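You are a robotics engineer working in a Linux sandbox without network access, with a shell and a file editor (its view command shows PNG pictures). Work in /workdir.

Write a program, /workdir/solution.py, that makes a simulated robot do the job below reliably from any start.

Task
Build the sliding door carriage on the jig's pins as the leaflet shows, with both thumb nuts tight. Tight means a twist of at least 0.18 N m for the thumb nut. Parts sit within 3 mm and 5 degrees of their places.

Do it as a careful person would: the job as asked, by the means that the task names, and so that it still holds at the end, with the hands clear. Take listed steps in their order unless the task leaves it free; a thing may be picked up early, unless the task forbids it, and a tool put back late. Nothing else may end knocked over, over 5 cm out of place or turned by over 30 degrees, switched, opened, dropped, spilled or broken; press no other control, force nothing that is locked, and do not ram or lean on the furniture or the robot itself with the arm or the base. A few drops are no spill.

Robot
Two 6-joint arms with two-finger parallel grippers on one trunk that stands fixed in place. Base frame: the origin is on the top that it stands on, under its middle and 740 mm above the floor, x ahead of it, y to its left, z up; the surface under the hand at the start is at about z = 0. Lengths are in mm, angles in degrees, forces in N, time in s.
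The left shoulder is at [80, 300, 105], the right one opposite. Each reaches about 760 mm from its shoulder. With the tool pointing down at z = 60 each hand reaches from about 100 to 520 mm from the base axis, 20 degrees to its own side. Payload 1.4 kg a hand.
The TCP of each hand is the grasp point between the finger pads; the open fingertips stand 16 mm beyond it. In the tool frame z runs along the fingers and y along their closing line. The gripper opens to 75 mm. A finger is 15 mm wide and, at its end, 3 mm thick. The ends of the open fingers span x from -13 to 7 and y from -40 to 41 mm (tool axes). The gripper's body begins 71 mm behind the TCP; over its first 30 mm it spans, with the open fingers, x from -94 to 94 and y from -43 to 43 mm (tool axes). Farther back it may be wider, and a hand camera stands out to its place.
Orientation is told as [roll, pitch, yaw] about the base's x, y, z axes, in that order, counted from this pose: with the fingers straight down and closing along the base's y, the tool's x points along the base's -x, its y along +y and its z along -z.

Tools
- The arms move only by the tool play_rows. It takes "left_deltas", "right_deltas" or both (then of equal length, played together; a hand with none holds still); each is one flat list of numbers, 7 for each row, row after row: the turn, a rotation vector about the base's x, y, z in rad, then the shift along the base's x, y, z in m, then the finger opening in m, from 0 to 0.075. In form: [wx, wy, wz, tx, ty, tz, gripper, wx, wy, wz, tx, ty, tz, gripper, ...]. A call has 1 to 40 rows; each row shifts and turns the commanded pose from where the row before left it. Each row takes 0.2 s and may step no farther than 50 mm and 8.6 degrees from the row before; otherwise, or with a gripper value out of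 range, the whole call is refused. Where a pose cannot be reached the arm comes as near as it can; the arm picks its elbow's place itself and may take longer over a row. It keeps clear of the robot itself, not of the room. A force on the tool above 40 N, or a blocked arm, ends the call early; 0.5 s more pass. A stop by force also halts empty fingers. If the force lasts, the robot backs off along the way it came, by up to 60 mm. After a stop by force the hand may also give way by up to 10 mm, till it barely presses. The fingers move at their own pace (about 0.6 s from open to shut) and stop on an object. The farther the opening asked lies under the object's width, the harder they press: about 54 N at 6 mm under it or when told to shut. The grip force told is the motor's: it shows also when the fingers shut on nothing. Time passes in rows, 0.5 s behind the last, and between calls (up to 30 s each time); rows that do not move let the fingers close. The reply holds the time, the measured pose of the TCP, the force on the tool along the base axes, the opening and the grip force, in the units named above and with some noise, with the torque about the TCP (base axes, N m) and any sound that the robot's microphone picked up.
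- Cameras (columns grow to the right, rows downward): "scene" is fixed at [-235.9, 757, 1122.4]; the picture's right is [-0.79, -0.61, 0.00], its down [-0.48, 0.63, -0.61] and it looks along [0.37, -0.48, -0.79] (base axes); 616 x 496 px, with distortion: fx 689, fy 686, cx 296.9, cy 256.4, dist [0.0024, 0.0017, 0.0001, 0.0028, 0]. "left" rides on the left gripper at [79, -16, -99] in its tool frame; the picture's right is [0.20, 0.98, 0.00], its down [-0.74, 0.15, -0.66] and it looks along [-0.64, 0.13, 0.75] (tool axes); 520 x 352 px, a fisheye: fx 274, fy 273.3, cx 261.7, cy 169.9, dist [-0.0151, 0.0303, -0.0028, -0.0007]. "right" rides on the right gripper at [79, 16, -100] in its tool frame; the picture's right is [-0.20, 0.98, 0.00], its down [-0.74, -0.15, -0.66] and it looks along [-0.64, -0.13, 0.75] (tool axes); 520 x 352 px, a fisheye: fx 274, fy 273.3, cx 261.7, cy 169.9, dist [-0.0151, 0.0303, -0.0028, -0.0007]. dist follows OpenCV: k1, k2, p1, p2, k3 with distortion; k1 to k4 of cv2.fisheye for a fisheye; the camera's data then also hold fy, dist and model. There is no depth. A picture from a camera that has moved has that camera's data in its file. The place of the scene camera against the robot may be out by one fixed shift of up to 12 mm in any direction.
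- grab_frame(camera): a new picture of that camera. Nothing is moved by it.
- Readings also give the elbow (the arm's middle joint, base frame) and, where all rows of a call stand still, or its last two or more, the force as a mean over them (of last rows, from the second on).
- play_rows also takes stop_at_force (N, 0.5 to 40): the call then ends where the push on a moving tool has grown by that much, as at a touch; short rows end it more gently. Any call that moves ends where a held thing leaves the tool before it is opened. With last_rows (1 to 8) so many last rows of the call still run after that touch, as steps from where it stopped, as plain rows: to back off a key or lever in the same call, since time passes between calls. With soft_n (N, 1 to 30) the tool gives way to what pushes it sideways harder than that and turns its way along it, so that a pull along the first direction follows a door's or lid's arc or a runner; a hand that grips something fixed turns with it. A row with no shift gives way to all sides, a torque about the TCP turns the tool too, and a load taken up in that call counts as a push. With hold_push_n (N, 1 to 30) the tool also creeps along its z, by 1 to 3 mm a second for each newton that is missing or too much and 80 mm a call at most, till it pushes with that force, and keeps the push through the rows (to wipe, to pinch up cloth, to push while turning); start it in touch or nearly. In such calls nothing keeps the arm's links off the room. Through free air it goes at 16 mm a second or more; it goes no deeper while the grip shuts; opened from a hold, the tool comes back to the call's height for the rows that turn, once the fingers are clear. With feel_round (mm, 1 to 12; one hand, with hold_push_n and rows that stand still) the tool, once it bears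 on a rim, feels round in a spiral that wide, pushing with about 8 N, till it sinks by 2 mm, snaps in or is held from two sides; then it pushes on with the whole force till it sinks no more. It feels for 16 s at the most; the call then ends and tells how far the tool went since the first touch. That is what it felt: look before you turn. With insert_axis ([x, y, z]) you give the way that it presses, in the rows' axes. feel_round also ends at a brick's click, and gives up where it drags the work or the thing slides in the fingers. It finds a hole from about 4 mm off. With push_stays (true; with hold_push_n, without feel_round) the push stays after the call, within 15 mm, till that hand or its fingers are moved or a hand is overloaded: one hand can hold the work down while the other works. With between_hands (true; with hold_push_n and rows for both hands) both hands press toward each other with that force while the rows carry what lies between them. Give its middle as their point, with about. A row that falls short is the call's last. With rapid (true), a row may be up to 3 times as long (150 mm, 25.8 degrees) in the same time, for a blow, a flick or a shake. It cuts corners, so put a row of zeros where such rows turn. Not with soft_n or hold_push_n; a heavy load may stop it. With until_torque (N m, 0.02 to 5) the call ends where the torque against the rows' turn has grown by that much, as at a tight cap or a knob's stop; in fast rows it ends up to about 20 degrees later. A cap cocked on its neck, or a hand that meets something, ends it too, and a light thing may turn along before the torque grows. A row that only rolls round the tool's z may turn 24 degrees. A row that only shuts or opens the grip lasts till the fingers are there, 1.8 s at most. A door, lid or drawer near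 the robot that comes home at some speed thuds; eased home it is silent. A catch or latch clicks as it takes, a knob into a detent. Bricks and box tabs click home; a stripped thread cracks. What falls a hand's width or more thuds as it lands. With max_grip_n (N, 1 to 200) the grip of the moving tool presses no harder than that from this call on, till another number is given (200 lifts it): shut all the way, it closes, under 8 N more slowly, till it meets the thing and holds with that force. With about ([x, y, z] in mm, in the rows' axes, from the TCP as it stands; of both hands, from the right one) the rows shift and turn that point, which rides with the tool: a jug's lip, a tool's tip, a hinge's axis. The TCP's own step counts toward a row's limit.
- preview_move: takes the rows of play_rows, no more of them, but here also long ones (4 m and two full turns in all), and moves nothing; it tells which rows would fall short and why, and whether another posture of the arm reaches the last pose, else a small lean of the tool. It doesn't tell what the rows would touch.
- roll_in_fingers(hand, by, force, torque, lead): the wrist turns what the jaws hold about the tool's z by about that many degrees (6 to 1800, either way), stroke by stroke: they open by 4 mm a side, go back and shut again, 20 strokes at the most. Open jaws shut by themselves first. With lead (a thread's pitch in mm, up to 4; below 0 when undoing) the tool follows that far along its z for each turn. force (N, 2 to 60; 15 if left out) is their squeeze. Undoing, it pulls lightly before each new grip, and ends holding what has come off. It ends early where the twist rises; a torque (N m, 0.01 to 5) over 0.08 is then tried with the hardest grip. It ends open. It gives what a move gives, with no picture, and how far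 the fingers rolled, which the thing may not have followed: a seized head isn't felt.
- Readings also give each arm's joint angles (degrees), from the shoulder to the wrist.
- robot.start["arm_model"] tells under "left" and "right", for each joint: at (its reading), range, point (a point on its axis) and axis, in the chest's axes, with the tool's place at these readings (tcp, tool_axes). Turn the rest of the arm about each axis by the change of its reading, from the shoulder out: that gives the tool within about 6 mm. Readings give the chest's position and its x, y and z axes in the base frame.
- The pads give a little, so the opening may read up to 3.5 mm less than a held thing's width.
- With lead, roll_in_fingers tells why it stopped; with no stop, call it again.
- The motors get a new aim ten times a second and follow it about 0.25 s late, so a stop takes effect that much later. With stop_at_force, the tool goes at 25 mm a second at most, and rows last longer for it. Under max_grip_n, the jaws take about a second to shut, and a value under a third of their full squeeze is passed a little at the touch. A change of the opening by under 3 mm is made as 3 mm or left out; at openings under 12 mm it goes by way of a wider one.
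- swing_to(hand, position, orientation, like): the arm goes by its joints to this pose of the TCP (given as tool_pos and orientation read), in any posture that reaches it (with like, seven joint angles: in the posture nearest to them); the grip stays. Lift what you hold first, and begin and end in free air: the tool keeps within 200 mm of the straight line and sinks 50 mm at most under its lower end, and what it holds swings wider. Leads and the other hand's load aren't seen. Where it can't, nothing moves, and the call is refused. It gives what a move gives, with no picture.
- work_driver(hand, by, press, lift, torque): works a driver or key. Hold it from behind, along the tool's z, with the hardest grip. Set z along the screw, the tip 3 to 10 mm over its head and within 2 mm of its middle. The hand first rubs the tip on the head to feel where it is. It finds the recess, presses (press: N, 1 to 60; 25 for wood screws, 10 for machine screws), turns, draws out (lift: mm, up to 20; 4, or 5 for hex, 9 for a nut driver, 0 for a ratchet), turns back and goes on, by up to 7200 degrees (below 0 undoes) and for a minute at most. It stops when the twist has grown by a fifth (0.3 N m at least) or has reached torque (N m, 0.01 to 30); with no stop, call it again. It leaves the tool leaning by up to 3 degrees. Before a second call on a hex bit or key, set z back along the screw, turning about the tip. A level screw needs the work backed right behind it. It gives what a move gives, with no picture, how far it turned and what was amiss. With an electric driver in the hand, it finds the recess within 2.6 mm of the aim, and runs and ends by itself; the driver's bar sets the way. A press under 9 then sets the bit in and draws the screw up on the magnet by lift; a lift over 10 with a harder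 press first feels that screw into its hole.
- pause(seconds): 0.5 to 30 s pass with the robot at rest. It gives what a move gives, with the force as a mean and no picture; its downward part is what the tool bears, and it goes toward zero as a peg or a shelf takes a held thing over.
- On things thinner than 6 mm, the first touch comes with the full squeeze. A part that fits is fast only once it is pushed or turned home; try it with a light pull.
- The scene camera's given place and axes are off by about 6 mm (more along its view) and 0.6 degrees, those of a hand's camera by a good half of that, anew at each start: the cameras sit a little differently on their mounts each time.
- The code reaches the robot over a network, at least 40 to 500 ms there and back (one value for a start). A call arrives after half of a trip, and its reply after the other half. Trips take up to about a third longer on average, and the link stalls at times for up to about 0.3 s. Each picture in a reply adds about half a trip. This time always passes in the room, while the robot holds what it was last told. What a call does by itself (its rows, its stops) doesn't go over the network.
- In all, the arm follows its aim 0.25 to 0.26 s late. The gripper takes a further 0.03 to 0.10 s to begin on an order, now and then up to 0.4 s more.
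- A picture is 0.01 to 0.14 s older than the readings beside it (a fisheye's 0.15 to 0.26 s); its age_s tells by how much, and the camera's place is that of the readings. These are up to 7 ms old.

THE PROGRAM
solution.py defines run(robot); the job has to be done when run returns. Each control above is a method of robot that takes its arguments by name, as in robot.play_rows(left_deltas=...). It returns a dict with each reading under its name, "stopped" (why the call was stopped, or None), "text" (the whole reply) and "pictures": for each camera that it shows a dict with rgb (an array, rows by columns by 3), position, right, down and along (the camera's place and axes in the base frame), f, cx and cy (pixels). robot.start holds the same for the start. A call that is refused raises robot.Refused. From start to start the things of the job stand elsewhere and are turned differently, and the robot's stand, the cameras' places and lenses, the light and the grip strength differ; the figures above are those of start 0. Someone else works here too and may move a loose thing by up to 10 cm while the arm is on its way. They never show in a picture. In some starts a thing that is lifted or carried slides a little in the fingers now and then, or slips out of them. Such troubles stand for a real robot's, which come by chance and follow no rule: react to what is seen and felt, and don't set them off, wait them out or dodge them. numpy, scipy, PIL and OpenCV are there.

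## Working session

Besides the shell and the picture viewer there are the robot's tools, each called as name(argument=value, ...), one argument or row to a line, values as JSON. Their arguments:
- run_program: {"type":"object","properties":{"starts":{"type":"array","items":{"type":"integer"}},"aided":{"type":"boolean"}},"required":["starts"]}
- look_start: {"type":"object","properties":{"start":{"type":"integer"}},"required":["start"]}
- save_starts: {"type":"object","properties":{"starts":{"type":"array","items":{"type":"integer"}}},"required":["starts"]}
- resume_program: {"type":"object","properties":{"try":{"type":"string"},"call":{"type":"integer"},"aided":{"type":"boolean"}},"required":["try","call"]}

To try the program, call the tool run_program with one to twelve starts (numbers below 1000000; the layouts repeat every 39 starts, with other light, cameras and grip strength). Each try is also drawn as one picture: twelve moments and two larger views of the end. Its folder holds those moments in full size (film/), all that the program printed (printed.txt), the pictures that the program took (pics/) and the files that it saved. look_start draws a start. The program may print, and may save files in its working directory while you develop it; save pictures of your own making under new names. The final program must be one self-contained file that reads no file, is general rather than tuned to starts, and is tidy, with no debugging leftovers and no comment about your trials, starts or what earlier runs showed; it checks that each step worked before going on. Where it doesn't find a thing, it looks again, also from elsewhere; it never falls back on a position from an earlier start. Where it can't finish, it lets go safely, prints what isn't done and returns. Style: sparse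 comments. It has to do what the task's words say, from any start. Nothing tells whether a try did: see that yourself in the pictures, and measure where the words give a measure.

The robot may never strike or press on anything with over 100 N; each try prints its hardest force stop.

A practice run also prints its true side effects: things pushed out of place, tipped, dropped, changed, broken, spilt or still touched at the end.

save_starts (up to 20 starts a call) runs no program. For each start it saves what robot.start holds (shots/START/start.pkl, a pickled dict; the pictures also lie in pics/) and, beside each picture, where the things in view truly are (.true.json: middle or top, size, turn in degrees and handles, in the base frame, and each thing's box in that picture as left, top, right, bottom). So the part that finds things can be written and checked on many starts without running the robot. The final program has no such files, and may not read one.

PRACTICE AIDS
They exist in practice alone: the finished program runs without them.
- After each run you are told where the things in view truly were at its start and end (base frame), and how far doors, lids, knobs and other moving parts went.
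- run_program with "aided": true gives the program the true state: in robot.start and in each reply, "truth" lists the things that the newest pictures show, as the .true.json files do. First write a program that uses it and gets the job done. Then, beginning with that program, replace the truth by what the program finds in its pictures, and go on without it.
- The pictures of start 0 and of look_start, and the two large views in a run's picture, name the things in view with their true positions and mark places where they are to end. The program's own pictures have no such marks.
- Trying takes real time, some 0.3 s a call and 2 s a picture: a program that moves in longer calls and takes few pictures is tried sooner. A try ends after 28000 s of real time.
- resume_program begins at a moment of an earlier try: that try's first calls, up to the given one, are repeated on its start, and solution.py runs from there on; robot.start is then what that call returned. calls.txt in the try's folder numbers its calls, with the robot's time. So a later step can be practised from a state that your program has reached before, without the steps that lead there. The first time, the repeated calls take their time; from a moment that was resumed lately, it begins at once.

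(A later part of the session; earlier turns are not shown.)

```bash
cd /workdir; cat src/a_geom.py src/b_shapes.py src/c_chain.py src/d_picture.py
```

```text
"""Builds the sliding door carriage on its jig, guided by the cameras.

Lengths are in mm and angles in rad. A twist is (rotation vector, shift).
"""
from collections import namedtuple
from contextlib import suppress
from functools import cached_property

import cv2
import numpy as np
from scipy.spatial import cKDTree
from scipy.spatial.distance import cdist
from scipy.spatial.transform import Rotation

EX, EY, EZ = np.eye(3)
DOWN = np.diag([-1.0, 1.0, -1.0, 1.0])
norm = np.linalg.norm
rad, deg = np.radians, np.degrees
rng = np.random.default_rng(0)


class Trouble(Exception):
    """A step that went wrong and may be tried again."""


# ---------------------------------------------------------------- geometry

def pose(R=np.eye(3), t=(0, 0, 0)):
    R, t = np.asarray(R, float), np.asarray(t, float)
    T = np.zeros(np.broadcast_shapes(R.shape[:-2], t.shape[:-1]) + (4, 4))
    T[..., :3, :3], T[..., :3, 3], T[..., 3, 3] = R, t, 1
    return T


def rot(v):
    v = np.asarray(v, float)
    if v.ndim == 1:
        return cv2.Rodrigues(v)[0]
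    return Rotation.from_rotvec(v.reshape(-1, 3)).as_matrix().reshape(v.shape + (3,))


def turn(axis, angle):
    return pose(rot(np.multiply.outer(angle, axis)))


def shift(x=0.0, y=0.0, z=0.0):
    return pose(t=np.stack(np.broadcast_arrays(x, y, z), -1))


def flat(x, y, yaw=0.0, z=0.0):
    return shift(x, y, z) @ turn(EZ, yaw)


def inv(T):
    R = np.swapaxes(T[..., :3, :3], -1, -2)
    return pose(R, -(R @ T[..., :3, 3:])[..., 0])


def apply(T, P):
    """Points (n, 3) under one pose or a stack of poses."""
    t = T[..., :3, 3] if T.ndim == 2 else T[..., None, :3, 3]
    return np.asarray(P, float) @ np.swapaxes(T[..., :3, :3], -1, -2) + t


def nudge(v):
    v = np.asarray(v, float)
    return pose(rot(v[..., :3]), v[..., 3:])


def twist(T):
    turns = Rotation.from_matrix(T[..., :3, :3].reshape(-1, 3, 3)).as_rotvec()
    return np.concatenate([turns.reshape(T.shape[:-2] + (3,)), T[..., :3, 3]], -1)


def difference(A, B):
    """The turn and shift from pose A to pose B, in the room's axes."""
    R = B[..., :3, :3] @ np.swapaxes(A[..., :3, :3], -1, -2)
    return twist(pose(R, B[..., :3, 3] - A[..., :3, 3]))


def between(A, B, part):
    return A @ nudge(np.multiply.outer(part, twist(inv(A) @ B)))


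def adjoint(T):
    R = T[:3, :3]
    return np.block([[R, np.zeros((3, 3))], [np.cross(T[:3, 3], R.T).T, R]])


def spread(tilt, yaw, across, up):
    """Variances of a twist, from deviations in degrees and mm."""
    return np.r_[rad([tilt, tilt, yaw]), across, across, up] ** 2


def heading(T):
    return np.arctan2(T[..., 1, 0], T[..., 0, 0])


def lean(T):
    return np.arccos(np.clip(np.abs(T[..., 2, 2]), 0, 1))


def wrap(a, period=2 * np.pi):
    return (a + period / 2) % period - period / 2


def unit(v):
    return v / (norm(v, axis=-1, keepdims=True) + 1e-12)


def orthonormal(R):
    u, _, vt = np.linalg.svd(np.asarray(R, float))
    return u @ vt


def grid(*axes):
    return np.stack(np.meshgrid(*axes, indexing="ij"), -1).reshape(-1, len(axes))


def span(a, b, step):
    return np.linspace(a, b, int(np.ceil(abs(b - a) / step)) + 1)


def ramp(x, zero, one):
    return np.clip((x - zero) / (one - zero), 0, 1)


def thin(rows, most):
    return rows[::1 + len(rows) // most]


def densify(points, step):
    return np.vstack([points[:1]] + [np.linspace(a, b, int(np.abs(b - a).max() / step) + 2)[1:]
                                     for a, b in zip(points, points[1:])])


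# ---------------------------------------------------------------- shapes

class Shape:
    """Boxes (x0, x1, y0, y1, z0, z1) and upright cylinders (x, y, r, z0, z1), by colour.

    Slots (x0, x1, y0, y1, z) and bores (x, y, r, z) are the rims of its holes; `rounded`
    boxes stand in for pieces without sharp edges.
    """

    def __init__(self, solids, slots=(), bores=(), rounded=None, step=2.0):
        sharp = [s for group in solids.values() for s in group]
        solids = {**solids, **(rounded or {})}
        every = [s for group in solids.values() for s in group]
        self.boxes = np.array([s for s in every if len(s) == 6], float).reshape(-1, 3, 2)
        self.cylinders = np.array([s for s in every if len(s) == 5], float).reshape(-1, 5)
        self.step = step
        self._sample_edges(sharp, slots, bores)
        self.skin = np.vstack([self._fill(s, max(2 * step, 4), 0) for s in every])
        self.skin = self.skin[self.distance(self.skin) > -0.1]
        self.centre = (self.skin.min(0) + self.skin.max(0)) / 2
        self.radius = norm(self.skin - self.centre, axis=1).max()
        self.height = self.skin[:, 2].max()
        self.patches = {}
        for colour, group in solids.items():
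            P = np.vstack([self._fill(s, 1.6 * step, 1.5) for s in group])
            P = P[self.distance(P + 2 * EZ) > 0]
            for x0, x1, y0, y1, _ in slots:
                P = P[(np.abs(P[:, 0]) > (x1 - x0) / 2 + 1) | (np.abs(P[:, 1]) > (y1 - y0) / 2 + 1)]
            for x, y, r, _ in bores:
                P = P[norm(P[:, :2] - (x, y), axis=1) > r + 0.5]
            self.patches[colour] = P[::1 + len(P) // 150]

    @staticmethod
    def _fill(s, step, inset):
        if len(s) == 6:
            return grid(span(s[0] + inset, s[1] - inset, step),
                        span(s[2] + inset, s[3] - inset, step), span(s[4], s[5], step))
        x, y, r, z0, z1 = s
        return np.vstack([grid([0], span(z0, z1, step))[:, [0, 0, 1]] +
                          (x + q * np.cos(a), y + q * np.sin(a), 0)
                          for q in span(0, r - inset, step)
                          for a in span(0, 2 * np.pi, step / max(q, 0.1))[1:]])

    def _sample_edges(self, solids, slots, bores):
        rows = []

        def line(p, q, a, b):
            length = norm(q - p)
            for t in span(1.5, length - 1.5, self.step) if length > 4 else [length / 2]:
                rows.append([p + (q - p) * t / length, (q - p) / length, a, b])

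        def ring(x, y, r, z, up, out):
            for a in span(0, 2 * np.pi, min(self.step / r, 0.4))[1:]:
                e = np.array([np.cos(a), np.sin(a), 0])
                rows.append([e * r + (x, y, z), np.cross(EZ, e), EZ * up, e * out])

        for s in solids:
            if len(s) == 5:
                ring(*s[:3], s[4], 1, 1)
                ring(*s[:4], -1, 1)
                continue
            for k, si, sj in grid([0, 1, 2], [0, 1], [0, 1]):
                (e, ei, ej), b = np.roll(np.eye(3), -k, 0), np.roll(np.reshape(s, (3, 2)), -k, 0)
                p = ei * b[1, si] + ej * b[2, sj]
                line(p + e * b[0, 0], p + e * b[0, 1], ei * (2 * si - 1), ej * (2 * sj - 1))
        outer = len(rows)
        for x0, x1, y0, y1, z in slots:
            c = np.array([[x0, y0, z], [x1, y0, z], [x1, y1, z], [x0, y1, z]], float)
            for k in range(4):
                line(c[k - 1], c[k], EZ, 0 * EZ)
        for x, y, r, z in bores:
            ring(x, y, r, z, 1, 0)
        P, T, A, B = np.swapaxes(np.array(rows), 0, 1)
        sides = np.array([a * A + b * B for a, b in grid([1, -1], [1, -1])])
        free = np.array([self.distance(P + 0.1 * s) > 0 for s in sides])
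        keep = (free.sum(0) % 2 == 1) | (np.arange(len(P)) >= outer)
        out = unit((sides * free[..., None]).sum(0))
        self.edges = np.stack([P, T, out], 1)[keep]

    def distance(self, P):
        """Signed distance of points from the solid."""
        d = np.full(P.shape[:-1], np.inf)
        gaps = [np.abs(P - b.mean(1)) - np.ptp(b, axis=1) / 2 for b in self.boxes]
        gaps += [np.stack([np.hypot(P[..., 0] - x, P[..., 1] - y) - r,
                           np.abs(P[..., 2] - (z0 + z1) / 2) - (z1 - z0) / 2], -1)
                 for x, y, r, z0, z1 in self.cylinders]
        for g in gaps:
            d = np.minimum(d, norm(np.maximum(g, 0), axis=-1) + np.minimum(g.max(-1), 0))
        return d

    def hides(self, P, eye):
        """Which points lie behind the solid, seen from eye."""
        D = eye - P
        D = np.where(np.abs(D) < 1e-9, 1e-9, D)
        hit = np.zeros(len(P), bool)
        for b in self.boxes:
            t0, t1 = (b[:, 0] - P) / D, (b[:, 1] - P) / D
            hit |= np.minimum(t0, t1).max(1).clip(0) < np.maximum(t0, t1).min(1).clip(None, 1)
        for x, y, r, z0, z1 in self.cylinders:
            o = P[:, :2] - (x, y)
            a, b = (D[:, :2] ** 2).sum(1), (o * D[:, :2]).sum(1)
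            w = np.sqrt(np.maximum(b * b - a * ((o * o).sum(1) - r * r), 0))
            t0, t1 = (z0 - P[:, 2]) / D[:, 2], (z1 - P[:, 2]) / D[:, 2]
            hit |= (np.maximum((-b - w) / a, np.minimum(t0, t1)).clip(0) <
                    np.minimum((-b + w) / a, np.maximum(t0, t1)).clip(None, 1))
        return hit

    def outline(self, eye):
        """Point, tangent and outward direction of the edges that face eye."""
        rows = [self.edges]
        for x, y, r, z0, z1 in self.cylinders[self.cylinders[:, 2] < 20]:
            d = eye[:2] - (x, y)
            for side in (-1, 1):
                a = np.arctan2(d[1], d[0]) + side * np.arccos(min(1, r / norm(d)))
                e = np.array([np.cos(a), np.sin(a), 0])
                rows += [[[e * r + (x, y, z), EZ, e]] for z in span(z0, z1, self.step)[1:-1]]
        E = np.vstack(rows)
        return E[~self.hides(E[:, 0] + 0.15 * E[:, 2], eye)]


def box(x, y, z0, z1, at=(0, 0)):
    return at[0] - x, at[0] + x, at[1] - y, at[1] + y, z0, z1


BOTH = (-1, 1)
STUD, TAB, PIN = 43.0, 77.0, 60.0
SHAPES = {
    "jig": Shape({"plywood": [(-125, 125, -60, 65.5, 0, 18)],
                  "beech": [(-125, 125, 43.4, 65.5, 18, 30)]
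                  + [(s * PIN, 27.8, 3, 18, 32) for s in BOTH]},
                 bores=[(s * 113.5, y, 3.4, 18) for s in BOTH for y in (-48, 30.4)], step=3.5),
    "frame": Shape({"steel": [box(85, 26, 0, 8), box(4.5, 7.8, 8, 20)]
                    + [box(12, 12, 0, 5.3, (s * PIN, 38)) for s in BOTH]
                    + [box(2.5, 7.8, 8, 20, (s * TAB, 0)) for s in BOTH]
                    + [(s * STUD, 0, 4, 8, 44) for s in BOTH]},
                   bores=[(s * PIN, 39, 4.7, 5.3) for s in BOTH], step=2.5),
    "bush": Shape({"brass": [(0, 0, 11, 0, 3), (0, 0, 7, 3, 19)]}, bores=[(0, 0, 4.6, 19)], step=1.5),
    "wheel": Shape({"white": [(0, 0, 22, 0, 15)]}, bores=[(0, 0, 7.6, 15)]),
    "block": Shape({"red": [box(13, 18, 0, 18), (-8, 8, -36, -18, 0, 11)]},
                   slots=[(-5.55, 5.55, -8.6, 8.6, 18)]),
    "wiper": Shape({"orange": [(-12, 9, -17, 17, 0, 18)], "felt": [(-22, -12, -20, 20, 0, 16)]},
                   slots=[(-3.55, 3.55, -8.55, 8.55, 18)]),
    "buffer": Shape({"blue": [(-9, 12, -17, 17, 0, 18)]}, slots=[(-3.55, 3.55, -8.55, 8.55, 18)],
                    rounded={"black": [(12, 26, -8, 8, 1, 17)]}),
    "bar": Shape({"aluminium": [box(85, 14, 0, 5), box(18, 3.8, 5, 17)]},
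                 bores=[(s * STUD, 0, 4.7, 5) for s in BOTH], step=2.5),
    "nut": Shape({"black": [(0, 0, 14, 0, 16)]}, bores=[(0, 0, 4.6, 16)], step=1.5),
    "rests": Shape({"beech": [box(6, 50, 0, 10.2, (-301 + s * 51.5, -80.3)) for s in BOTH]
                    + [box(6, 25, 0, 10.2, (300.7 + s * 61.3, -100.3)) for s in BOTH]
                    + [box(45.5, 5, 0, 6, (-301, -80.6)), box(55.3, 5, 0, 6, (300.7, -100.8))]}, step=4),
    "leaflet": Shape({"paper": [(-210, 210, 0, 302, -1.5, 0)]},
                     rounded={"stand": [(-205, 205, 0, 270, -150, -3)]}, step=10),
}
ROUND = ("bush", "wheel", "nut")


# ---------------------------------------------------------------- kinematics

class Chain:
    """An arm's six joints: a swing, three parallel pitches, a side tilt and a roll."""

    def __init__(self, model, chest):
        real = [i for i, (lo, hi) in enumerate(model["range"]) if hi > lo]
        self.zero, self.limits = rad(model["at"])[real], rad(model["range"])[real]
        self.points = np.array(model["point"], float)[real] + chest
        self.axes = unit(np.array(model["axis"], float)[real])
        self.home = pose(orthonormal(np.transpose(model["tool_axes"])), model["tcp"] + chest)
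        self.base = self.points[0] * (1, 1, 0)
        normal, tilt, roll = self.axes[3:]
        self.wrist = self.points[4] + tilt * ((self.points[5] - self.points[4]) @ tilt)
        self.radial = np.cross(normal, EZ)
        self.basis = orthonormal(np.transpose([tilt, normal, np.cross(tilt, normal)]))
        local = self.basis.T @ roll
        self.roll_sign = np.sign(local[2])
        self.tilt_zero = np.arctan(-local[1] / local[2])
        plane = np.vstack([self.points[1:4], self.wrist]) - self.base
        self.plane = plane[:, 2] + 1j * (plane @ self.radial)
        upper, fore = np.diff(self.plane[:3])
        self.straight = self.zero[2] - np.angle(fore / upper)

    def links(self, q):
        """How each link has moved from the model's posture."""
        R = rot((np.asarray(q) - self.zero)[..., None] * self.axes)
        T = pose(R, self.points - (R @ self.points[..., None])[..., 0])
        for i in range(1, 6):
            T[..., i, :, :] = T[..., i - 1, :, :] @ T[..., i, :, :]
        return T

    def tool(self, q):
        return self.links(q)[..., 5, :, :] @ self.home

    def jacobian(self, q):
        T = self.links(q)
        axes = (T[:, :3, :3] @ self.axes[..., None])[..., 0]
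        return np.hstack([axes, np.cross(apply(T, self.points[:, None])[:, 0], axes)]).T

    def solve(self, T):
        """Joint angles for tool poses; the arm is stretched out toward those beyond its reach."""
        M = T.reshape(-1, 4, 4) @ inv(self.home)
        w = apply(M, self.wrist[None])[:, 0] - self.base
        out = np.hypot(w[:, 0], w[:, 1])
        aside = np.arcsin(np.clip((self.wrist - self.base) @ self.axes[3] / out, -1, 1))
        swing = wrap(np.arctan2(w[:, 1], w[:, 0]) - aside - np.arctan2(*self.radial[1::-1]))
        R = rot(np.outer(-swing, EZ)) @ M[:, :3, :3]
        R = self.basis.T @ R @ self.basis @ rot(EX * self.tilt_zero)
        pitch = np.arctan2(R[:, 0, 2], R[:, 2, 2])
        tilt = np.arcsin(np.clip(-R[:, 1, 2], -1, 1)) - self.tilt_zero
        roll = np.arctan2(R[:, 1, 0], R[:, 1, 1]) * self.roll_sign
        shoulder, elbow, knuckle, wrist = self.plane
        upper, fore = elbow - shoulder, knuckle - elbow
        reach = w[:, 2] + 1j * out * np.cos(aside) - (wrist - knuckle) * np.exp(1j * pitch) - shoulder
        cos = (np.abs(reach) ** 2 - abs(upper) ** 2 - abs(fore) ** 2) / (2 * abs(upper * fore))
        bend = np.arccos(np.clip(cos, -1, 1))
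        flex = bend - np.angle(fore / upper)
        lift = np.angle(reach / (upper + fore * np.exp(1j * flex)))
        q = self.zero + np.stack([swing * self.axes[0, 2], lift, flex,
                                  wrap(pitch - lift - flex), tilt, roll], 1)
        q[:, 0] = wrap(q[:, 0] - self.limits[0].mean()) + self.limits[0].mean()
        return q.reshape(T.shape[:-2] + (6,))

    def room(self, q):
        """By how many degrees the joints stay inside their limits and short of full stretch."""
        room = np.minimum(q - self.limits[:, 0], self.limits[:, 1] - q).min(-1)
        return deg(np.minimum(room, (q[..., 2] - self.straight) / 3 - rad(2)))


# ---------------------------------------------------------------- pictures

# Red and blue against green, as multiples of the table top's; range of brightness; leeway.
COLOURS = {
    "table": (1, 1, 0.55, 1.08, 1), "plywood": (0.98, 0.98, 1.17, 1.45, 1),
    "beech": (1.04, 0.96, 0.9, 1.22, 1), "paper": (0.9, 1.19, 0.9, 1.4, 1),
    "brass": (1.12, 0.5, 0.4, 1.25, 1.4), "red": (2.1, 1.16, 0.33, 0.72, 2.5),
    "orange": (1.38, 0.77, 0.55, 1.05, 1.4), "blue": (0.6, 1.87, 0.4, 0.95, 2.2),
    "white": (0.88, 1.23, 1.05, 1.55, 1), "aluminium": (0.86, 1.28, 0.78, 1.6, 1),
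    "steel": (0.85, 1.28, 0.5, 1.25, 1), "felt": (0.92, 1.23, 0.45, 0.9, 1),
    "black": (0.9, 1.22, 0.15, 0.58, 1),
}
TABLE_TINT = np.array([1.15, 1.0, 0.76])


def ridges(rgb, blur):
    """Edge strength in eight directions, less that of the surroundings."""
    soft = cv2.GaussianBlur(rgb, (0, 0), 0.7)
    gx, gy = cv2.Sobel(soft, -1, 1, 0) / 8, cv2.Sobel(soft, -1, 0, 1) / 8
    xx, xy, yy = (cv2.transform(p, np.ones((1, 3))) for p in (gx * gx, gx * gy, gy * gy))
    power = np.float32([(xx + yy) / 2 + np.cos(a) * (xx - yy) / 2 + np.sin(a) * xy
                        for a in np.float32(np.arange(8) * np.pi / 4)])
    g = np.sqrt(np.maximum(power, 0))
    g = np.maximum(g - 0.7 * np.roll(g, 4, 0) - 1, 0)
    return np.array([cv2.GaussianBlur(e, (0, 0), blur) - 0.7 * cv2.blur(e, (int(8 * blur) | 1,) * 2)
                     for e in g / (g + 5)]) * np.float32(np.hypot(1, blur / 1.2))


def direction(normals):
    return np.round(np.arctan2(normals[..., 1], normals[..., 0]) * 8 / np.pi).astype(int) % 8


class Picture:
    """One camera picture with its lens; T is the camera's pose as read."""

    def __init__(self, data):
        self.rgb = np.asarray(data["rgb"], np.float32)
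        self.h, self.w = self.rgb.shape[:2]
        self.f = np.array([data["f"], data.get("fy", data["f"])])
        self.c = np.array([data["cx"], data["cy"]])
        self.k = np.r_[data.get("dist", []), np.zeros(5)]
        self.fisheye = data.get("model") == "fisheye"
        axes = np.transpose([data["right"], data["down"], data["along"]])
        self.T = pose(orthonormal(axes), data["position"])
        self.light = cv2.GaussianBlur(((self.rgb + 1) / 256) ** 2.2, (0, 0), 0.6)
        self.hidden = np.pad(np.zeros((self.h - 6, self.w - 6), np.uint8), 3, constant_values=1)
        self._ridges, self._colours = {}, {}

    def _radial(self, t2):
        k = self.k
        if self.fisheye:
            return 1 + t2 * (k[0] + t2 * (k[1] + t2 * (k[2] + t2 * k[3])))
        return 1 + t2 * (k[0] + t2 * (k[1] + t2 * k[4]))

    def _distort(self, a, b):
        r2, k = a * a + b * b, self.k
        scale = self._radial(r2) + 2 * (k[2] * b + k[3] * a)
        return a * scale + k[3] * r2, b * scale + k[2] * r2

    def project(self, X):
        """Pixels of points given in the camera's frame."""
        x, y, z = X[..., 0], X[..., 1], X[..., 2]
        if self.fisheye:
            r = np.sqrt(x * x + y * y) + 1e-9
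            t = np.minimum(np.arctan2(r, z), 1.7)
            scale = t * self._radial(t * t) / r
            a, b = x * scale, y * scale
        else:
            a, b = self._distort(*(np.clip(v / np.maximum(z, 1e-3), -2, 2) for v in (x, y)))
        return np.stack([a * self.f[0] + self.c[0], b * self.f[1] + self.c[1]], -1)

    def slopes(self, uv):
        """How steeply the rays through these pixels rise, roughly."""
        d = (uv - self.c) / self.f
        r = norm(d, axis=1, keepdims=True) + 1e-9
        return unit(np.c_[d, r / np.tan(r) if self.fisheye else r ** 0]) @ self.T[2, :3]

    def cover(self, X, margin):
        """Marks the outline of a convex set of points as hidden."""
        corners = cv2.convexHull(np.round(self.project(X)).astype(np.int32))
        cv2.fillConvexPoly(self.hidden, corners, 1)
        cv2.polylines(self.hidden, [corners], True, 1, 2 * margin + 1)

    def resample(self, image, uv):
        return cv2.remap(image, uv.astype(np.float32), None, cv2.INTER_LINEAR,
                         borderMode=cv2.BORDER_REPLICATE)

    def _index(self, uv):
        u = np.clip(uv[..., 0] + 0.5, 0, self.w - 1).astype(int)
        return np.clip(uv[..., 1] + 0.5, 0, self.h - 1).astype(int), u

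    def clear(self, uv):
        return self.hidden[self._index(uv)] == 0

    def lookup(self, image, uv, unseen, layer=()):
        index = self._index(uv)
        return np.where(self.hidden[index], unseen, image[layer + index])

    def trace(self, T, P, tangents):
        """Pixels and normals of edge points, and the pixels that 1 mm of edge takes up."""
        uv = self.project(apply(T, P))
        d = (self.project(apply(T, P + 0.1 * tangents)) - uv) * 10
        return uv, unit(d[:, ::-1] * (-1, 1)), norm(d, axis=1)

    def sensitivity(self, T, P):
        """Pixel motion (n, 2, 6) per twist of the points' frame."""
        steps = np.r_[[1e-4] * 3, [1e-2] * 3]
        moved = self.project(apply(T @ nudge(np.diag(steps)), P)) - self.project(apply(T, P))
        return np.moveaxis(moved, 0, -1) / steps

    def find_edges(self, uv, n, reach, low=-99.0, high=99.0):
        """Offset along each normal to the best edge between low and high, and its contrast."""
        s = np.arange(-np.ceil(reach) - 1.5, np.ceil(reach) + 1.6, 0.5)
        along = np.array([-1.0, 0, 1])[:, None] * (n[:, ::-1] * (1, -1))[:, None]
        G = (uv[:, None] + s[:, None] * n[:, None])[:, :, None] + along[:, None]
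        v = self.resample(self.light, G.reshape(len(uv), -1, 2)).reshape(len(uv), -1, 3, 3).mean(2)
        g = norm(v[:, 2:] - v[:, :-2], axis=2)
        a, b, c, s = g[:, :-2], g[:, 1:-1], g[:, 2:], s[2:-2]
        contrast = 116 * b / (v[:, 2:-2].mean(2) + 0.004) ** 0.55
        peak = (b >= a) & (b > c) & (s > np.reshape(low, (-1, 1))) & (s < np.reshape(high, (-1, 1)))
        best = (peak * np.sqrt(contrast) * np.exp(-0.5 * (s / (0.8 * reach)) ** 2)).argmax(1)
        i = np.arange(len(uv)), best
        offset = s[best] + 0.25 * (a[i] - c[i]) / np.minimum(a[i] - 2 * b[i] + c[i], -1e-9)
        return offset * peak[i], contrast[i] * peak[i]

    def ridges(self, blur):
        if blur not in self._ridges:
            self._ridges[blur] = ridges(self.rgb, blur)
        return self._ridges[blur]

    @cached_property
    def table(self):
        """The table top's colour all over the picture, as if nothing were clipped."""
        uv = grid(np.arange(4, self.w - 4, 6), np.arange(4, self.h - 4, 6))
        c = self.rgb[uv[:, 1], uv[:, 0]] + 1.0
        for k in (1, 0):
            c[:, k] = np.where(c[:, k] > 248, np.maximum(
                c[:, k], c[:, k + 1] * TABLE_TINT[k] / TABLE_TINT[k + 1]), c[:, k])
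        tint = np.log(c / c[:, 1:2] / TABLE_TINT)
        tan = self.clear(uv) & (self.slopes(uv) < -0.3) & (np.abs(tint).max(1) < 0.2) & (c[:, 1] > 80)
        if tan.sum() < 40:
            return np.broadcast_to(np.float32(170 * TABLE_TINT), self.rgb.shape)

        def terms(p):
            a, b = ((p - self.c) / 300).T
            return np.c_[a * 0 + 1, a, b, a * a, a * b, b * b]

        A, y = terms(uv[tan]), np.log(c[tan])
        level = np.median(y - y[:, 1:2], 0) + np.percentile(y[:, 1], 40)
        fit = np.zeros((6, 3))
        for width in (0.15, 0.1, 0.07, 0.07):
            w = 1 / (1 + ((y - level - A @ fit) ** 2).sum(1, keepdims=True) / width ** 2) ** 2
            fit = np.linalg.solve(A.T @ (A * w) + 8 * np.eye(6), A.T @ ((y - level) * w))
        coarse = terms(grid(np.linspace(0, self.h, 32), np.linspace(0, self.w, 32))[:, ::-1])
        return cv2.resize(np.exp(level + coarse @ fit).reshape(32, 32, 3).astype(np.float32),
                          (self.w, self.h))

    def _likeness(self, name):
        red, blue, dark, bright, leeway = COLOURS[name]
        soft = cv2.GaussianBlur(self.rgb, (0, 0), 0.7)
        weights = np.float32([[1 / 3, 1 / 3, 1 / 3], [0.8, -0.8, 0], [0.35, 0.35, -0.7]]) / leeway
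        weights[0] *= 0.6
        best = np.inf
        for shade in np.exp(span(np.log(dark), np.log(bright), 0.14)):
            expected = np.minimum(cv2.transform(self.table, np.diag([red, 1, blue]) * shade), 255)
            miss = cv2.transform(soft - expected, weights)
            best = np.minimum(best, cv2.transform(miss * miss, np.ones((1, 3))))
        return 1 / (1 + best / (3 + 0.025 * soft.mean(2)) ** 2 / 4) ** 3

    def colour(self, name):
        """For each pixel, from 0 to 1: has it this colour rather than the table's?"""
        for key in {"table", name} - set(self._colours):
            self._colours[key] = self._likeness(key)
        own = self._colours[name]
        return own / (own + self._colours["table"] * (name != "table") + 0.04)
```

```bash
cd /workdir; cat src/e_belief.py src/f_hand.py src/g_arm.py
```

```text
# ---------------------------------------------------------------- estimation

class Belief:
    """Kalman filter over the errors of all links; each link keeps its own mean."""

    def __init__(self):
        self.links, self.P = [], np.zeros((0, 0))

    def add(self, link):
        self.links.append(link)
        self.P = np.pad(self.P, (0, 6))
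        return slice(len(self.P) - 6, len(self.P))

    def fade(self, slot, keep, variances):
        self.P[slot] *= keep
        self.P[:, slot] *= keep
        self.P[slot, slot] += np.diag(variances) if np.ndim(variances) == 1 else variances

    def relate(self, frame, link):
        """The link's pose in another's frame or the room's, with its Jacobian and covariance."""
        T = link.pose()
        J = adjoint(inv(T)) @ (link.jacobian() - (frame.jacobian() if frame else 0))
        return inv(frame.pose()) @ T if frame else T, J, J @ self.P @ J.T

    def update(self, J, S, change, information=None):
        """Takes up a fitted change of a pose whose prior covariance was S."""
        G = self.P @ J.T
        for link, step in zip(self.links, (G @ np.linalg.solve(S, change)).reshape(-1, 6)):
            link.correct(step)
        if information is not None:
            self.P -= G @ np.linalg.solve(np.eye(6) + information @ S, information) @ G.T
            self.P = (self.P + self.P.T) / 2


class Link:
    """An uncertain pose that rides on its parent, or stands in the room."""

    def __init__(self, belief, parent, T, variances):
        self.belief, self.slot = belief, belief.add(self)
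        self.reset(parent, T, variances)

    def reset(self, parent, T, variances):
        self.parent, self.T = parent, T
        self.belief.fade(self.slot, 0, variances)

    def loosen(self, variances):
        self.belief.fade(self.slot, 1, variances)

    def pose(self):
        return self.parent.pose() @ self.T if self.parent else self.T

    def motions(self):
        return adjoint(self.pose())

    def jacobian(self):
        J = self.parent.jacobian() if self.parent else np.zeros((6, len(self.belief.P)))
        J[:, self.slot] += self.motions()
        return J

    def correct(self, step):
        self.T = self.T @ nudge(step)


class Joints(Link):
    """The tool's pose by the joints, whose readings are off by fixed amounts."""

    def __init__(self, belief, stand, chain):
        super().__init__(belief, stand, None, rad([0.6, 1.0, 0.8, 2.5, 2.0, 3.2]) ** 2)
        self.chain, self.read, self.offsets = chain, chain.zero, np.zeros(6)

    def ground(self):
        return self.parent.pose() @ shift(*-self.chain.base)

    def pose(self):
        return self.ground() @ self.chain.tool(self.read + self.offsets)

    def motions(self):
        return adjoint(self.ground()) @ self.chain.jacobian(self.read + self.offsets)

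    def correct(self, step):
        self.offsets = self.offsets + step


class Thing(Link):
    def __init__(self, belief, kind, T, variances, parent=None):
        super().__init__(belief, parent, T, variances)
        self.kind, self.shape = kind, SHAPES[kind]
        self.doubts, self.failures = 0, []


def root(S):
    w, V = np.linalg.eigh(S)
    return V * np.sqrt(np.maximum(w, 0))


class Sight:
    """Fits a shape to a picture. Poses are in the camera's frame."""

    FLOOR = np.diag(spread(0.08, 0.05, 0.08, 0.12))

    def __init__(self, picture, shape, others=()):
        self.picture, self.shape, self.others = picture, shape, others

    def unobstructed(self, T, P):
        ok = self.picture.clear(self.picture.project(apply(T, P)))
        for shape, To in self.others:
            ok[ok] = ~shape.hides(apply(inv(To) @ T, P[ok]), inv(To)[:3, 3])
        return ok

    def share(self, T):
        """How much of the shape's top is in view."""
        return self.unobstructed(T, np.vstack(list(self.shape.patches.values()))).mean()

    def size(self, T):
        return self.shape.radius * self.picture.f[0] / norm(apply(T, self.shape.centre))

    def edges(self, T):
        E = self.shape.outline(inv(T)[:3, 3])
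        E = E[self.unobstructed(T, E[:, 0] + 0.15 * E[:, 2])]
        rays = unit(E[:, 0] - inv(T)[:3, 3])
        return E[norm(np.cross(rays, E[:, 1]), axis=1) > 0.35, :2]

    def doubt(self, T, S):
        """By how many pixels the shape may be out."""
        J = self.picture.sensitivity(T, self.shape.skin[::1 + len(self.shape.skin) // 30])
        return np.sqrt(np.median(np.einsum("nia,ab,nib->n", J, S, J)))

    def search(self, T, S):
        """A rough fit from far off: ever closer rounds of random trials."""
        picture, L = self.picture, root(S)
        doubt, z = self.doubt(T, S), rng.standard_normal((1500, 6)) * 1.3
        best = z[0] = np.zeros(6)
        for blur in [b for b in (6, 4, 2.5, 2.5, 1.5, 1.2) if b < max(doubt / 2, 1.6)]:
            Tb = T @ nudge(L @ best)
            E = self.edges(Tb)
            if len(E) < 12:
                break
            P, tangents = np.swapaxes(E[::1 + len(E) // 130], 0, 1)
            _, n, weight = picture.trace(Tb, P, tangents)
            poses = T @ nudge(z @ L.T)
            score = picture.lookup(picture.ridges(blur), picture.project(apply(poses, P)),
                                   0.1, (direction(n),)) @ weight / weight.sum()
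            order = np.argsort(0.006 * (z * z).sum(1) - score - 0.7 * self.colouring(poses, Tb))
            best, J = z[order[0]], picture.sensitivity(Tb, P).reshape(-1, 6) @ L
            step = root(np.linalg.inv(4 * np.eye(6) + J.T @ J / len(P) / (0.45 * blur) ** 2))
            z = z[order[(60 * rng.random(600) ** 2).astype(int)]] + rng.standard_normal((600, 6)) @ step.T
            z[0] = best
        return T @ nudge(L @ best)

    def colouring(self, poses, T):
        """How well the poses put the shape's colours on the picture's, from 0 to 1."""
        total, count = 0, 1
        for name, P in self.shape.patches.items():
            P = P[self.unobstructed(T, P)] if name in COLOURS else []
            if len(P):
                uv = self.picture.project(apply(poses, P[::1 + len(P) // 60]))
                total += len(P) * self.picture.lookup(self.picture.colour(name), uv, 0.3).mean(-1)
                count += len(P)
        return total / count

    def refine(self, T0, S, T, reach):
        """Pulls the shape's edges onto the picture's; gives pose, information and support."""
        picture, information, support = self.picture, np.zeros((6, 6)), 0.0
        reaches = [r for r in (5, 3.5, 2.5) if r <= reach] + [2, 1.5, 1.5]
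        for i, r in enumerate(reaches):
            if i % 3 == 0:
                P, tangents = np.swapaxes(self.edges(T), 0, 1)
                if len(P) < 12:
                    return T, np.zeros((6, 6)), 0.0
                uv, n, scale = picture.trace(T, P, tangents)
                low, high = self._windows(uv, n)
                length = np.minimum(scale * self.shape.step, 8) * ramp(np.minimum(-low, high), 0.3, 1.5)
            uv, n, _ = picture.trace(T, P, tangents)
            offset, contrast = picture.find_edges(uv, n, r, low, high)
            J = np.einsum("ni,nia->na", n, picture.sensitivity(T, P))
            off, step = twist(inv(T0) @ T), np.zeros(6)
            for _ in range(3):
                w = length / 4 * ramp(contrast, 2, 14) / (1 + ((offset - J @ step) / (0.3 * r)) ** 2)
                information = J.T @ (J * w[:, None])
                step = np.linalg.solve(S @ information + np.eye(6), S @ J.T @ (w * offset) - off)
            T = T @ nudge(step)
            hits = ramp(contrast, 2, 6) * ramp(np.abs(offset - J @ step), 1.0, 0.6)
            support = hits @ length / (length.sum() + 10)
        return T, information, support

    @staticmethod
    def _windows(uv, n):
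        """Each edge point may look half way to the next edge that runs beside it."""
        near = cKDTree(uv).query(uv, min(30, len(uv)))[1]
        d = uv[near] - uv[:, None]
        s = (d * n[:, None]).sum(2)
        t = np.abs(d[..., 0] * n[:, None, 1] - d[..., 1] * n[:, None, 0])
        rival = (t < 4) & (np.abs((n[near] * n[:, None]).sum(2)) > 0.8) & (np.abs(s) > 0.3 + 0.3 * t)
        return np.where(rival & (s < 0), s, -99).max(1) / 2, np.where(rival & (s > 0), s, 99).min(1) / 2

    def fit(self, T0, S):
        doubt = self.doubt(T0, S)
        fits = [self.refine(T0, S, T0, 2 * doubt)] if doubt < 5 else []
        if not fits or fits[0][2] < 0.6 and doubt > 1:
            fits.append(self.refine(T0, S, self.search(T0, S), 2 * doubt))
        return max(fits, key=lambda f: f[2])


# ---------------------------------------------------------------- the hand's own shape

# Points of a finger in the tool's frame, y counted outward from the pad.
FINGER_EDGES = np.array([
    [(5.38, 2.79, 16.61), (5.65, 7.51, -11.03)], [(5.65, 7.51, -11.03), (5.48, 24.42, -51.18)],
    [(-6.88, -0.14, 15.11), (-52.32, 2.48, -35.8)], [(5.0, 0.16, 16.06), (5.38, 2.79, 16.61)],
    [(5.0, 0.16, 16.06), (-6.88, -0.14, 15.11)]])
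FINGER_HULLS = [
    np.array([(5, 0, 16), (5.4, 2.8, 16.6), (-7, 0, 15), (-7, 2.8, 15),
              (5.6, 7.5, -11), (5.6, 0, -11), (-30, 1, -11), (-30, 5, -11)]),
    np.array([(5.6, 7.5, -11), (5.6, 0, -11), (-30, 1, -11), (-30, 5, -11), (5.5, 24.4, -51),
              (5.5, 25, -68), (5.5, 0, -68), (-75, 3, -62), (-65, 20, -68)])]


FINGER = np.array([(x, y, z) for z in np.r_[span(16, -11, 5), span(-21, -68, 12)]
                   for x in span(5.5, 0.89 * z - 21, 5 if z > -12 else 12)
                   for y in (0, np.interp(z, (-51, -11, 16), (24, 7.5, 3)))])


def fingers(P, opening):
    return [(P + np.multiply.outer(opening, [EY / 2])) * (1, side, 1) for side in BOTH]


def hide_fingers(picture, mount, opening):
    for hull in FINGER_HULLS:
        for P in fingers((hull[:, None] + hull).reshape(-1, 3) / 2, opening):
            picture.cover(apply(inv(mount), P), 2)
    picture.cover(apply(inv(mount), grid([-60, 8], span(-46, 46, 16), [-68, -110])), 3)


def calibrate_mount(picture, mount, opening):
    """Finds the camera's true place on the hand from the outline of the fingers."""
    counts = (10, 12, 20, 2, 2)
    P = np.vstack([np.linspace(a, b, k + 2)[1:-1] for (a, b), k in zip(FINGER_EDGES, counts)])
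    tangents = np.repeat(unit(FINGER_EDGES[:, 1] - FINGER_EDGES[:, 0]), counts, 0)
    P, tangents = np.vstack(fingers(P, opening)), np.vstack(fingers(tangents, 0))
    T0 = inv(mount)
    A = adjoint(mount)
    S = A @ np.diag(spread(0.25, 0.25, 4, 4)) @ A.T
    _, n, _ = picture.trace(T0, P, tangents)
    trials = pose(t=grid(*[span(-12, 12, 1.0)] * 3)) @ T0
    T = trials[picture.lookup(picture.ridges(1.5), picture.project(apply(trials, P)),
                              0, (direction(n),)).sum(1).argmax()]
    for reach in (3, 2, 2, 1.5, 1.5):
        uv, n, _ = picture.trace(T, P, tangents)
        offset, contrast = picture.find_edges(uv, n, reach)
        J = np.einsum("ni,nia->na", n, picture.sensitivity(T, P))
        w = 4 * ramp(contrast, 5, 30) / (1 + (3 * offset / reach) ** 2)
        T = T @ nudge(np.linalg.solve(S @ J.T @ (J * w[:, None]) + np.eye(6),
                                      S @ J.T @ (w * offset) - twist(inv(T0) @ T)))
    return inv(T)


# ---------------------------------------------------------------- arms

PLAY = spread(0.12, 0.15, 0.5, 0.5)


def beads(a, b, radius, count):
    return np.c_[np.linspace(a, b, count), np.full(count, radius)]


POLE = np.vstack([beads((0, 0, 10), (0, 0, 70), 50, 3), beads((-4, 0, 90), (-169, 0, 545), 30, 18),
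                  beads((-140, 0, 620), (-130, 0, 680), 90, 2)])
HAND = np.vstack([beads((-55, -12, -92), (-55, 12, -92), 40, 2), beads((-10, -22, -88), (-10, 22, -88), 25, 3),
                  beads((10, 0, -110), (62, 0, -112), 14, 4), [(82, 0, -104, 27), (-44, 0, -135, 42)]])


def balls(P, radii=0.0):
    return np.concatenate([P, np.broadcast_to(np.reshape(radii, (-1, 1)), P.shape[:-1] + (1,))], -1)


def finger_balls(T, opening):
    return balls(apply(T, np.concatenate(fingers(FINGER, opening), -2)))


def lowest(B):
    return (B[..., 2] - B[..., 3]).min(-1)


class Arm:
    """One arm: where it truly is, and how to move it there."""

    def __init__(self, robot, belief, name):
        start = robot.start
        self.robot, self.name, self.side = robot, name, 1 if name == "left" else -1
        self.chain = chain = Chain(start["arm_model"][name], np.array(start["chest position"]))
        self.joints = Joints(belief, Link(belief, None, shift(*chain.base), spread(0.3, 0.3, 13, 10)), chain)
        self.flange = Link(belief, self.joints, np.eye(4), spread(0.3, 0.3, 1.5, 1.5))
        self.tool = Link(belief, self.flange, np.eye(4), PLAY)
        p = chain.points
        self.bulk = [(0, beads(chain.base + 30 * EZ, p[1], 55, 3)), (1, beads(p[1], p[2], 45, 7)),
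                     (2, beads(p[2], p[2] + 40 * EZ, 62, 2)), (2, beads(p[2] + 40 * EZ, p[3], 45, 7)),
                     (3, beads(p[3], chain.wrist, 55, 3)), (4, beads(chain.wrist, p[5], 45, 2))]
        self.held, self.opening, self.reading = None, 75.0, np.eye(4)
        self.read(start)
        self.aim = self.reading
        self.lens = Picture(start["pictures"][name])
        mount = calibrate_mount(self.lens, inv(self.reading) @ self.lens.T, self.width)
        hide_fingers(self.lens, mount, 0)
        self.camera = Link(belief, self.tool, mount, np.zeros(6))
        _, J, S = belief.relate(None, self.tool)
        belief.update(J, S, np.zeros(6), np.diag([0, 0, 0, 1, 1, 1]) / 6 ** 2)

    def read(self, reply):
        R = Rotation.from_euler("xyz", reply[self.name + "_orientation"], degrees=True).as_matrix()
        T = pose(R, reply[self.name + "_tool_pos"]) @ DOWN
        moved = twist(inv(self.reading) @ T)
        way = norm(moved[3:]) + 200 * norm(moved[:3])
        keep = np.exp(-max(way - 0.7, 0) / 60) * (0.8 if way > 1.2 else 1)
        self.tool.T = between(np.eye(4), self.tool.T, keep)
        self.tool.belief.fade(self.tool.slot, keep, (1 - keep ** 2) * PLAY)
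        self.reading, self.joints.read = T, self.chain.solve(T)
        self.width = reply[self.name + "_gripper_width"]
        self.force = np.array(reply[self.name + "_ft_force"])
        self.torque = np.array(reply[self.name + "_torque"])

    def pose(self):
        return self.tool.pose()

    def solve(self, T):
        """The joint readings that truly put the tool at T."""
        T = inv(self.joints.ground()) @ T @ inv(self.flange.T @ self.tool.T)
        return self.chain.solve(T) - self.joints.offsets

    def room(self, q):
        return np.minimum(self.chain.room(q), self.chain.room(q + self.joints.offsets) + 2)

    def place(self, q):
        """The tool's true pose at these joint readings."""
        return (self.joints.ground() @ self.chain.tool(q + self.joints.offsets)
                @ self.flange.T @ self.tool.T)

    def spheres(self, q):
        """The arm's bulk as rows of x, y, z and radius."""
        links = self.joints.ground() @ self.chain.links(q + self.joints.offsets)
        parts = [(links[..., i, :, :], b) for i, b in self.bulk] + [(self.place(q), HAND)]
        return np.concatenate([balls(apply(T, b[:, :3]), b[:, 3]) for T, b in parts], -2)

    def hand(self, q):
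        """The same for the hand alone, with its fingers and what they hold."""
        T = self.place(q)
        parts = [balls(apply(T, HAND[:, :3]), HAND[:, 3]), finger_balls(T, self.width)[..., ::3, :]]
        if self.held:
            parts.append(balls(apply(T @ self.held.T, thin(self.held.shape.skin, 150))))
        return np.concatenate(parts, -2)

    def posture(self, swing, out, up, tilt=0.0, yaw=0.0):
        """Joint readings for a tool that far out and up, leaning outward by tilt."""
        return self.solve(shift(*self.chain.base) @ turn(EZ, swing) @ shift(out, 0, up)
                          @ turn(EY, -rad(tilt)) @ turn(EZ, rad(yaw)) @ DOWN)

    def bearing(self, p):
        d = p[..., :2] - self.chain.base[:2]
        return np.arctan2(d[..., 1], d[..., 0]), norm(d, axis=-1)

    def strain(self, T, rise):
        """How awkward the tool poses are, with a straight way up from them; inf out of reach."""
        q = self.solve(T)
        room = np.minimum(self.room(q), self.room(self.solve(shift(z=rise) @ T)))
        return np.where(room > 1.5, ramp(room, 9, 1.5) + 0.07 * q[..., 5] ** 2, np.inf)

    def rows(self, poses):
        path = np.concatenate([[self.aim], poses])
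        steps = difference(path[:-1], path[1:]) / (1, 1, 1, 1000, 1000, 1000)
        return np.c_[steps, np.full(len(steps), self.opening / 1000)]

    def allows(self, path):
        """Whether the robot would follow these postures."""
        rows = self.rows(self.chain.tool(thin(path[::-1], 20)[::-1]))
        return "short" not in self.robot.preview_move(**{self.name + "_deltas": rows.ravel().tolist()})["text"]

    def play(self, poses, **options):
        """Sends the aim through poses; gives why it was stopped, if it was."""
        rows = self.rows(poses)
        for first in range(0, len(rows), 40):
            deltas = {self.name + "_deltas": rows[first:first + 40].ravel().tolist()}
            reply = self.robot.play_rows(**deltas, **options)
            self.read(reply)
            if reply["stopped"] or "out of reach" in reply["text"]:
                self.aim = self.reading
                return reply["stopped"] or "out of reach"
        self.aim = poses[-1]

    def move(self, poses):
        if reason := self.play(poses):
            raise Trouble(f"the {self.name} arm was stopped: {reason}")

    def glide(self, postures, pace=1.0):
        """Follows postures from the present one, starting and ending gently."""
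        q = densify(np.vstack([self.chain.solve(self.aim), postures]), 0.03)
        T = self.chain.tool(q)
        steps = difference(T[:-1], T[1:])
        way = np.r_[0, np.cumsum(np.maximum(norm(steps[:, :3], axis=1) / 0.14, norm(steps[:, 3:], axis=1) / 45))]
        t = np.linspace(0, 1, int(1.5 * way[-1] / pace) + 4)[1:]
        at = np.r_[t * t * (3 - 2 * t), 1] * way[-1]
        self.move(self.chain.tool(np.transpose([np.interp(at, way, joint) for joint in q.T])))
        self.aim = between(self.aim, self.reading, 0.4)

    def toward(self, T, stride=8.0):
        """Aims that move the tool by as much as it is away from T; a slight turn is left out."""
        way = difference(self.reading, self.chain.tool(self.solve(T)))
        way[:3] *= norm(way[:3]) > rad(0.9)
        count = int(max(norm(way[:3]) / 0.05, norm(way[3:]) / stride)) + 1
        steps = np.outer(np.arange(1, count + 1) / count, way)
        return pose(rot(steps[:, :3]) @ self.aim[:3, :3], self.aim[:3, 3] + steps[:, 3:])

    def descend(self, T, tolerance):
        """Closes in on T from above, in ever shorter steps that each correct the last."""
        for _ in range(12):
            miss = difference(self.pose(), T)
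            height, aside = -miss[5], norm(miss[3:5])
            if height < 0.7 and aside < tolerance and norm(miss[:3]) < rad(1.5):
                return
            rest = 0 if height < 4 else min(height, max(0.25 * height, 2 * aside))
            self.move(self.toward(shift(z=min(height, 0) + rest) @ T))

    def grip(self, opening):
        self.opening = opening
        self.move([self.aim] * 2)
```

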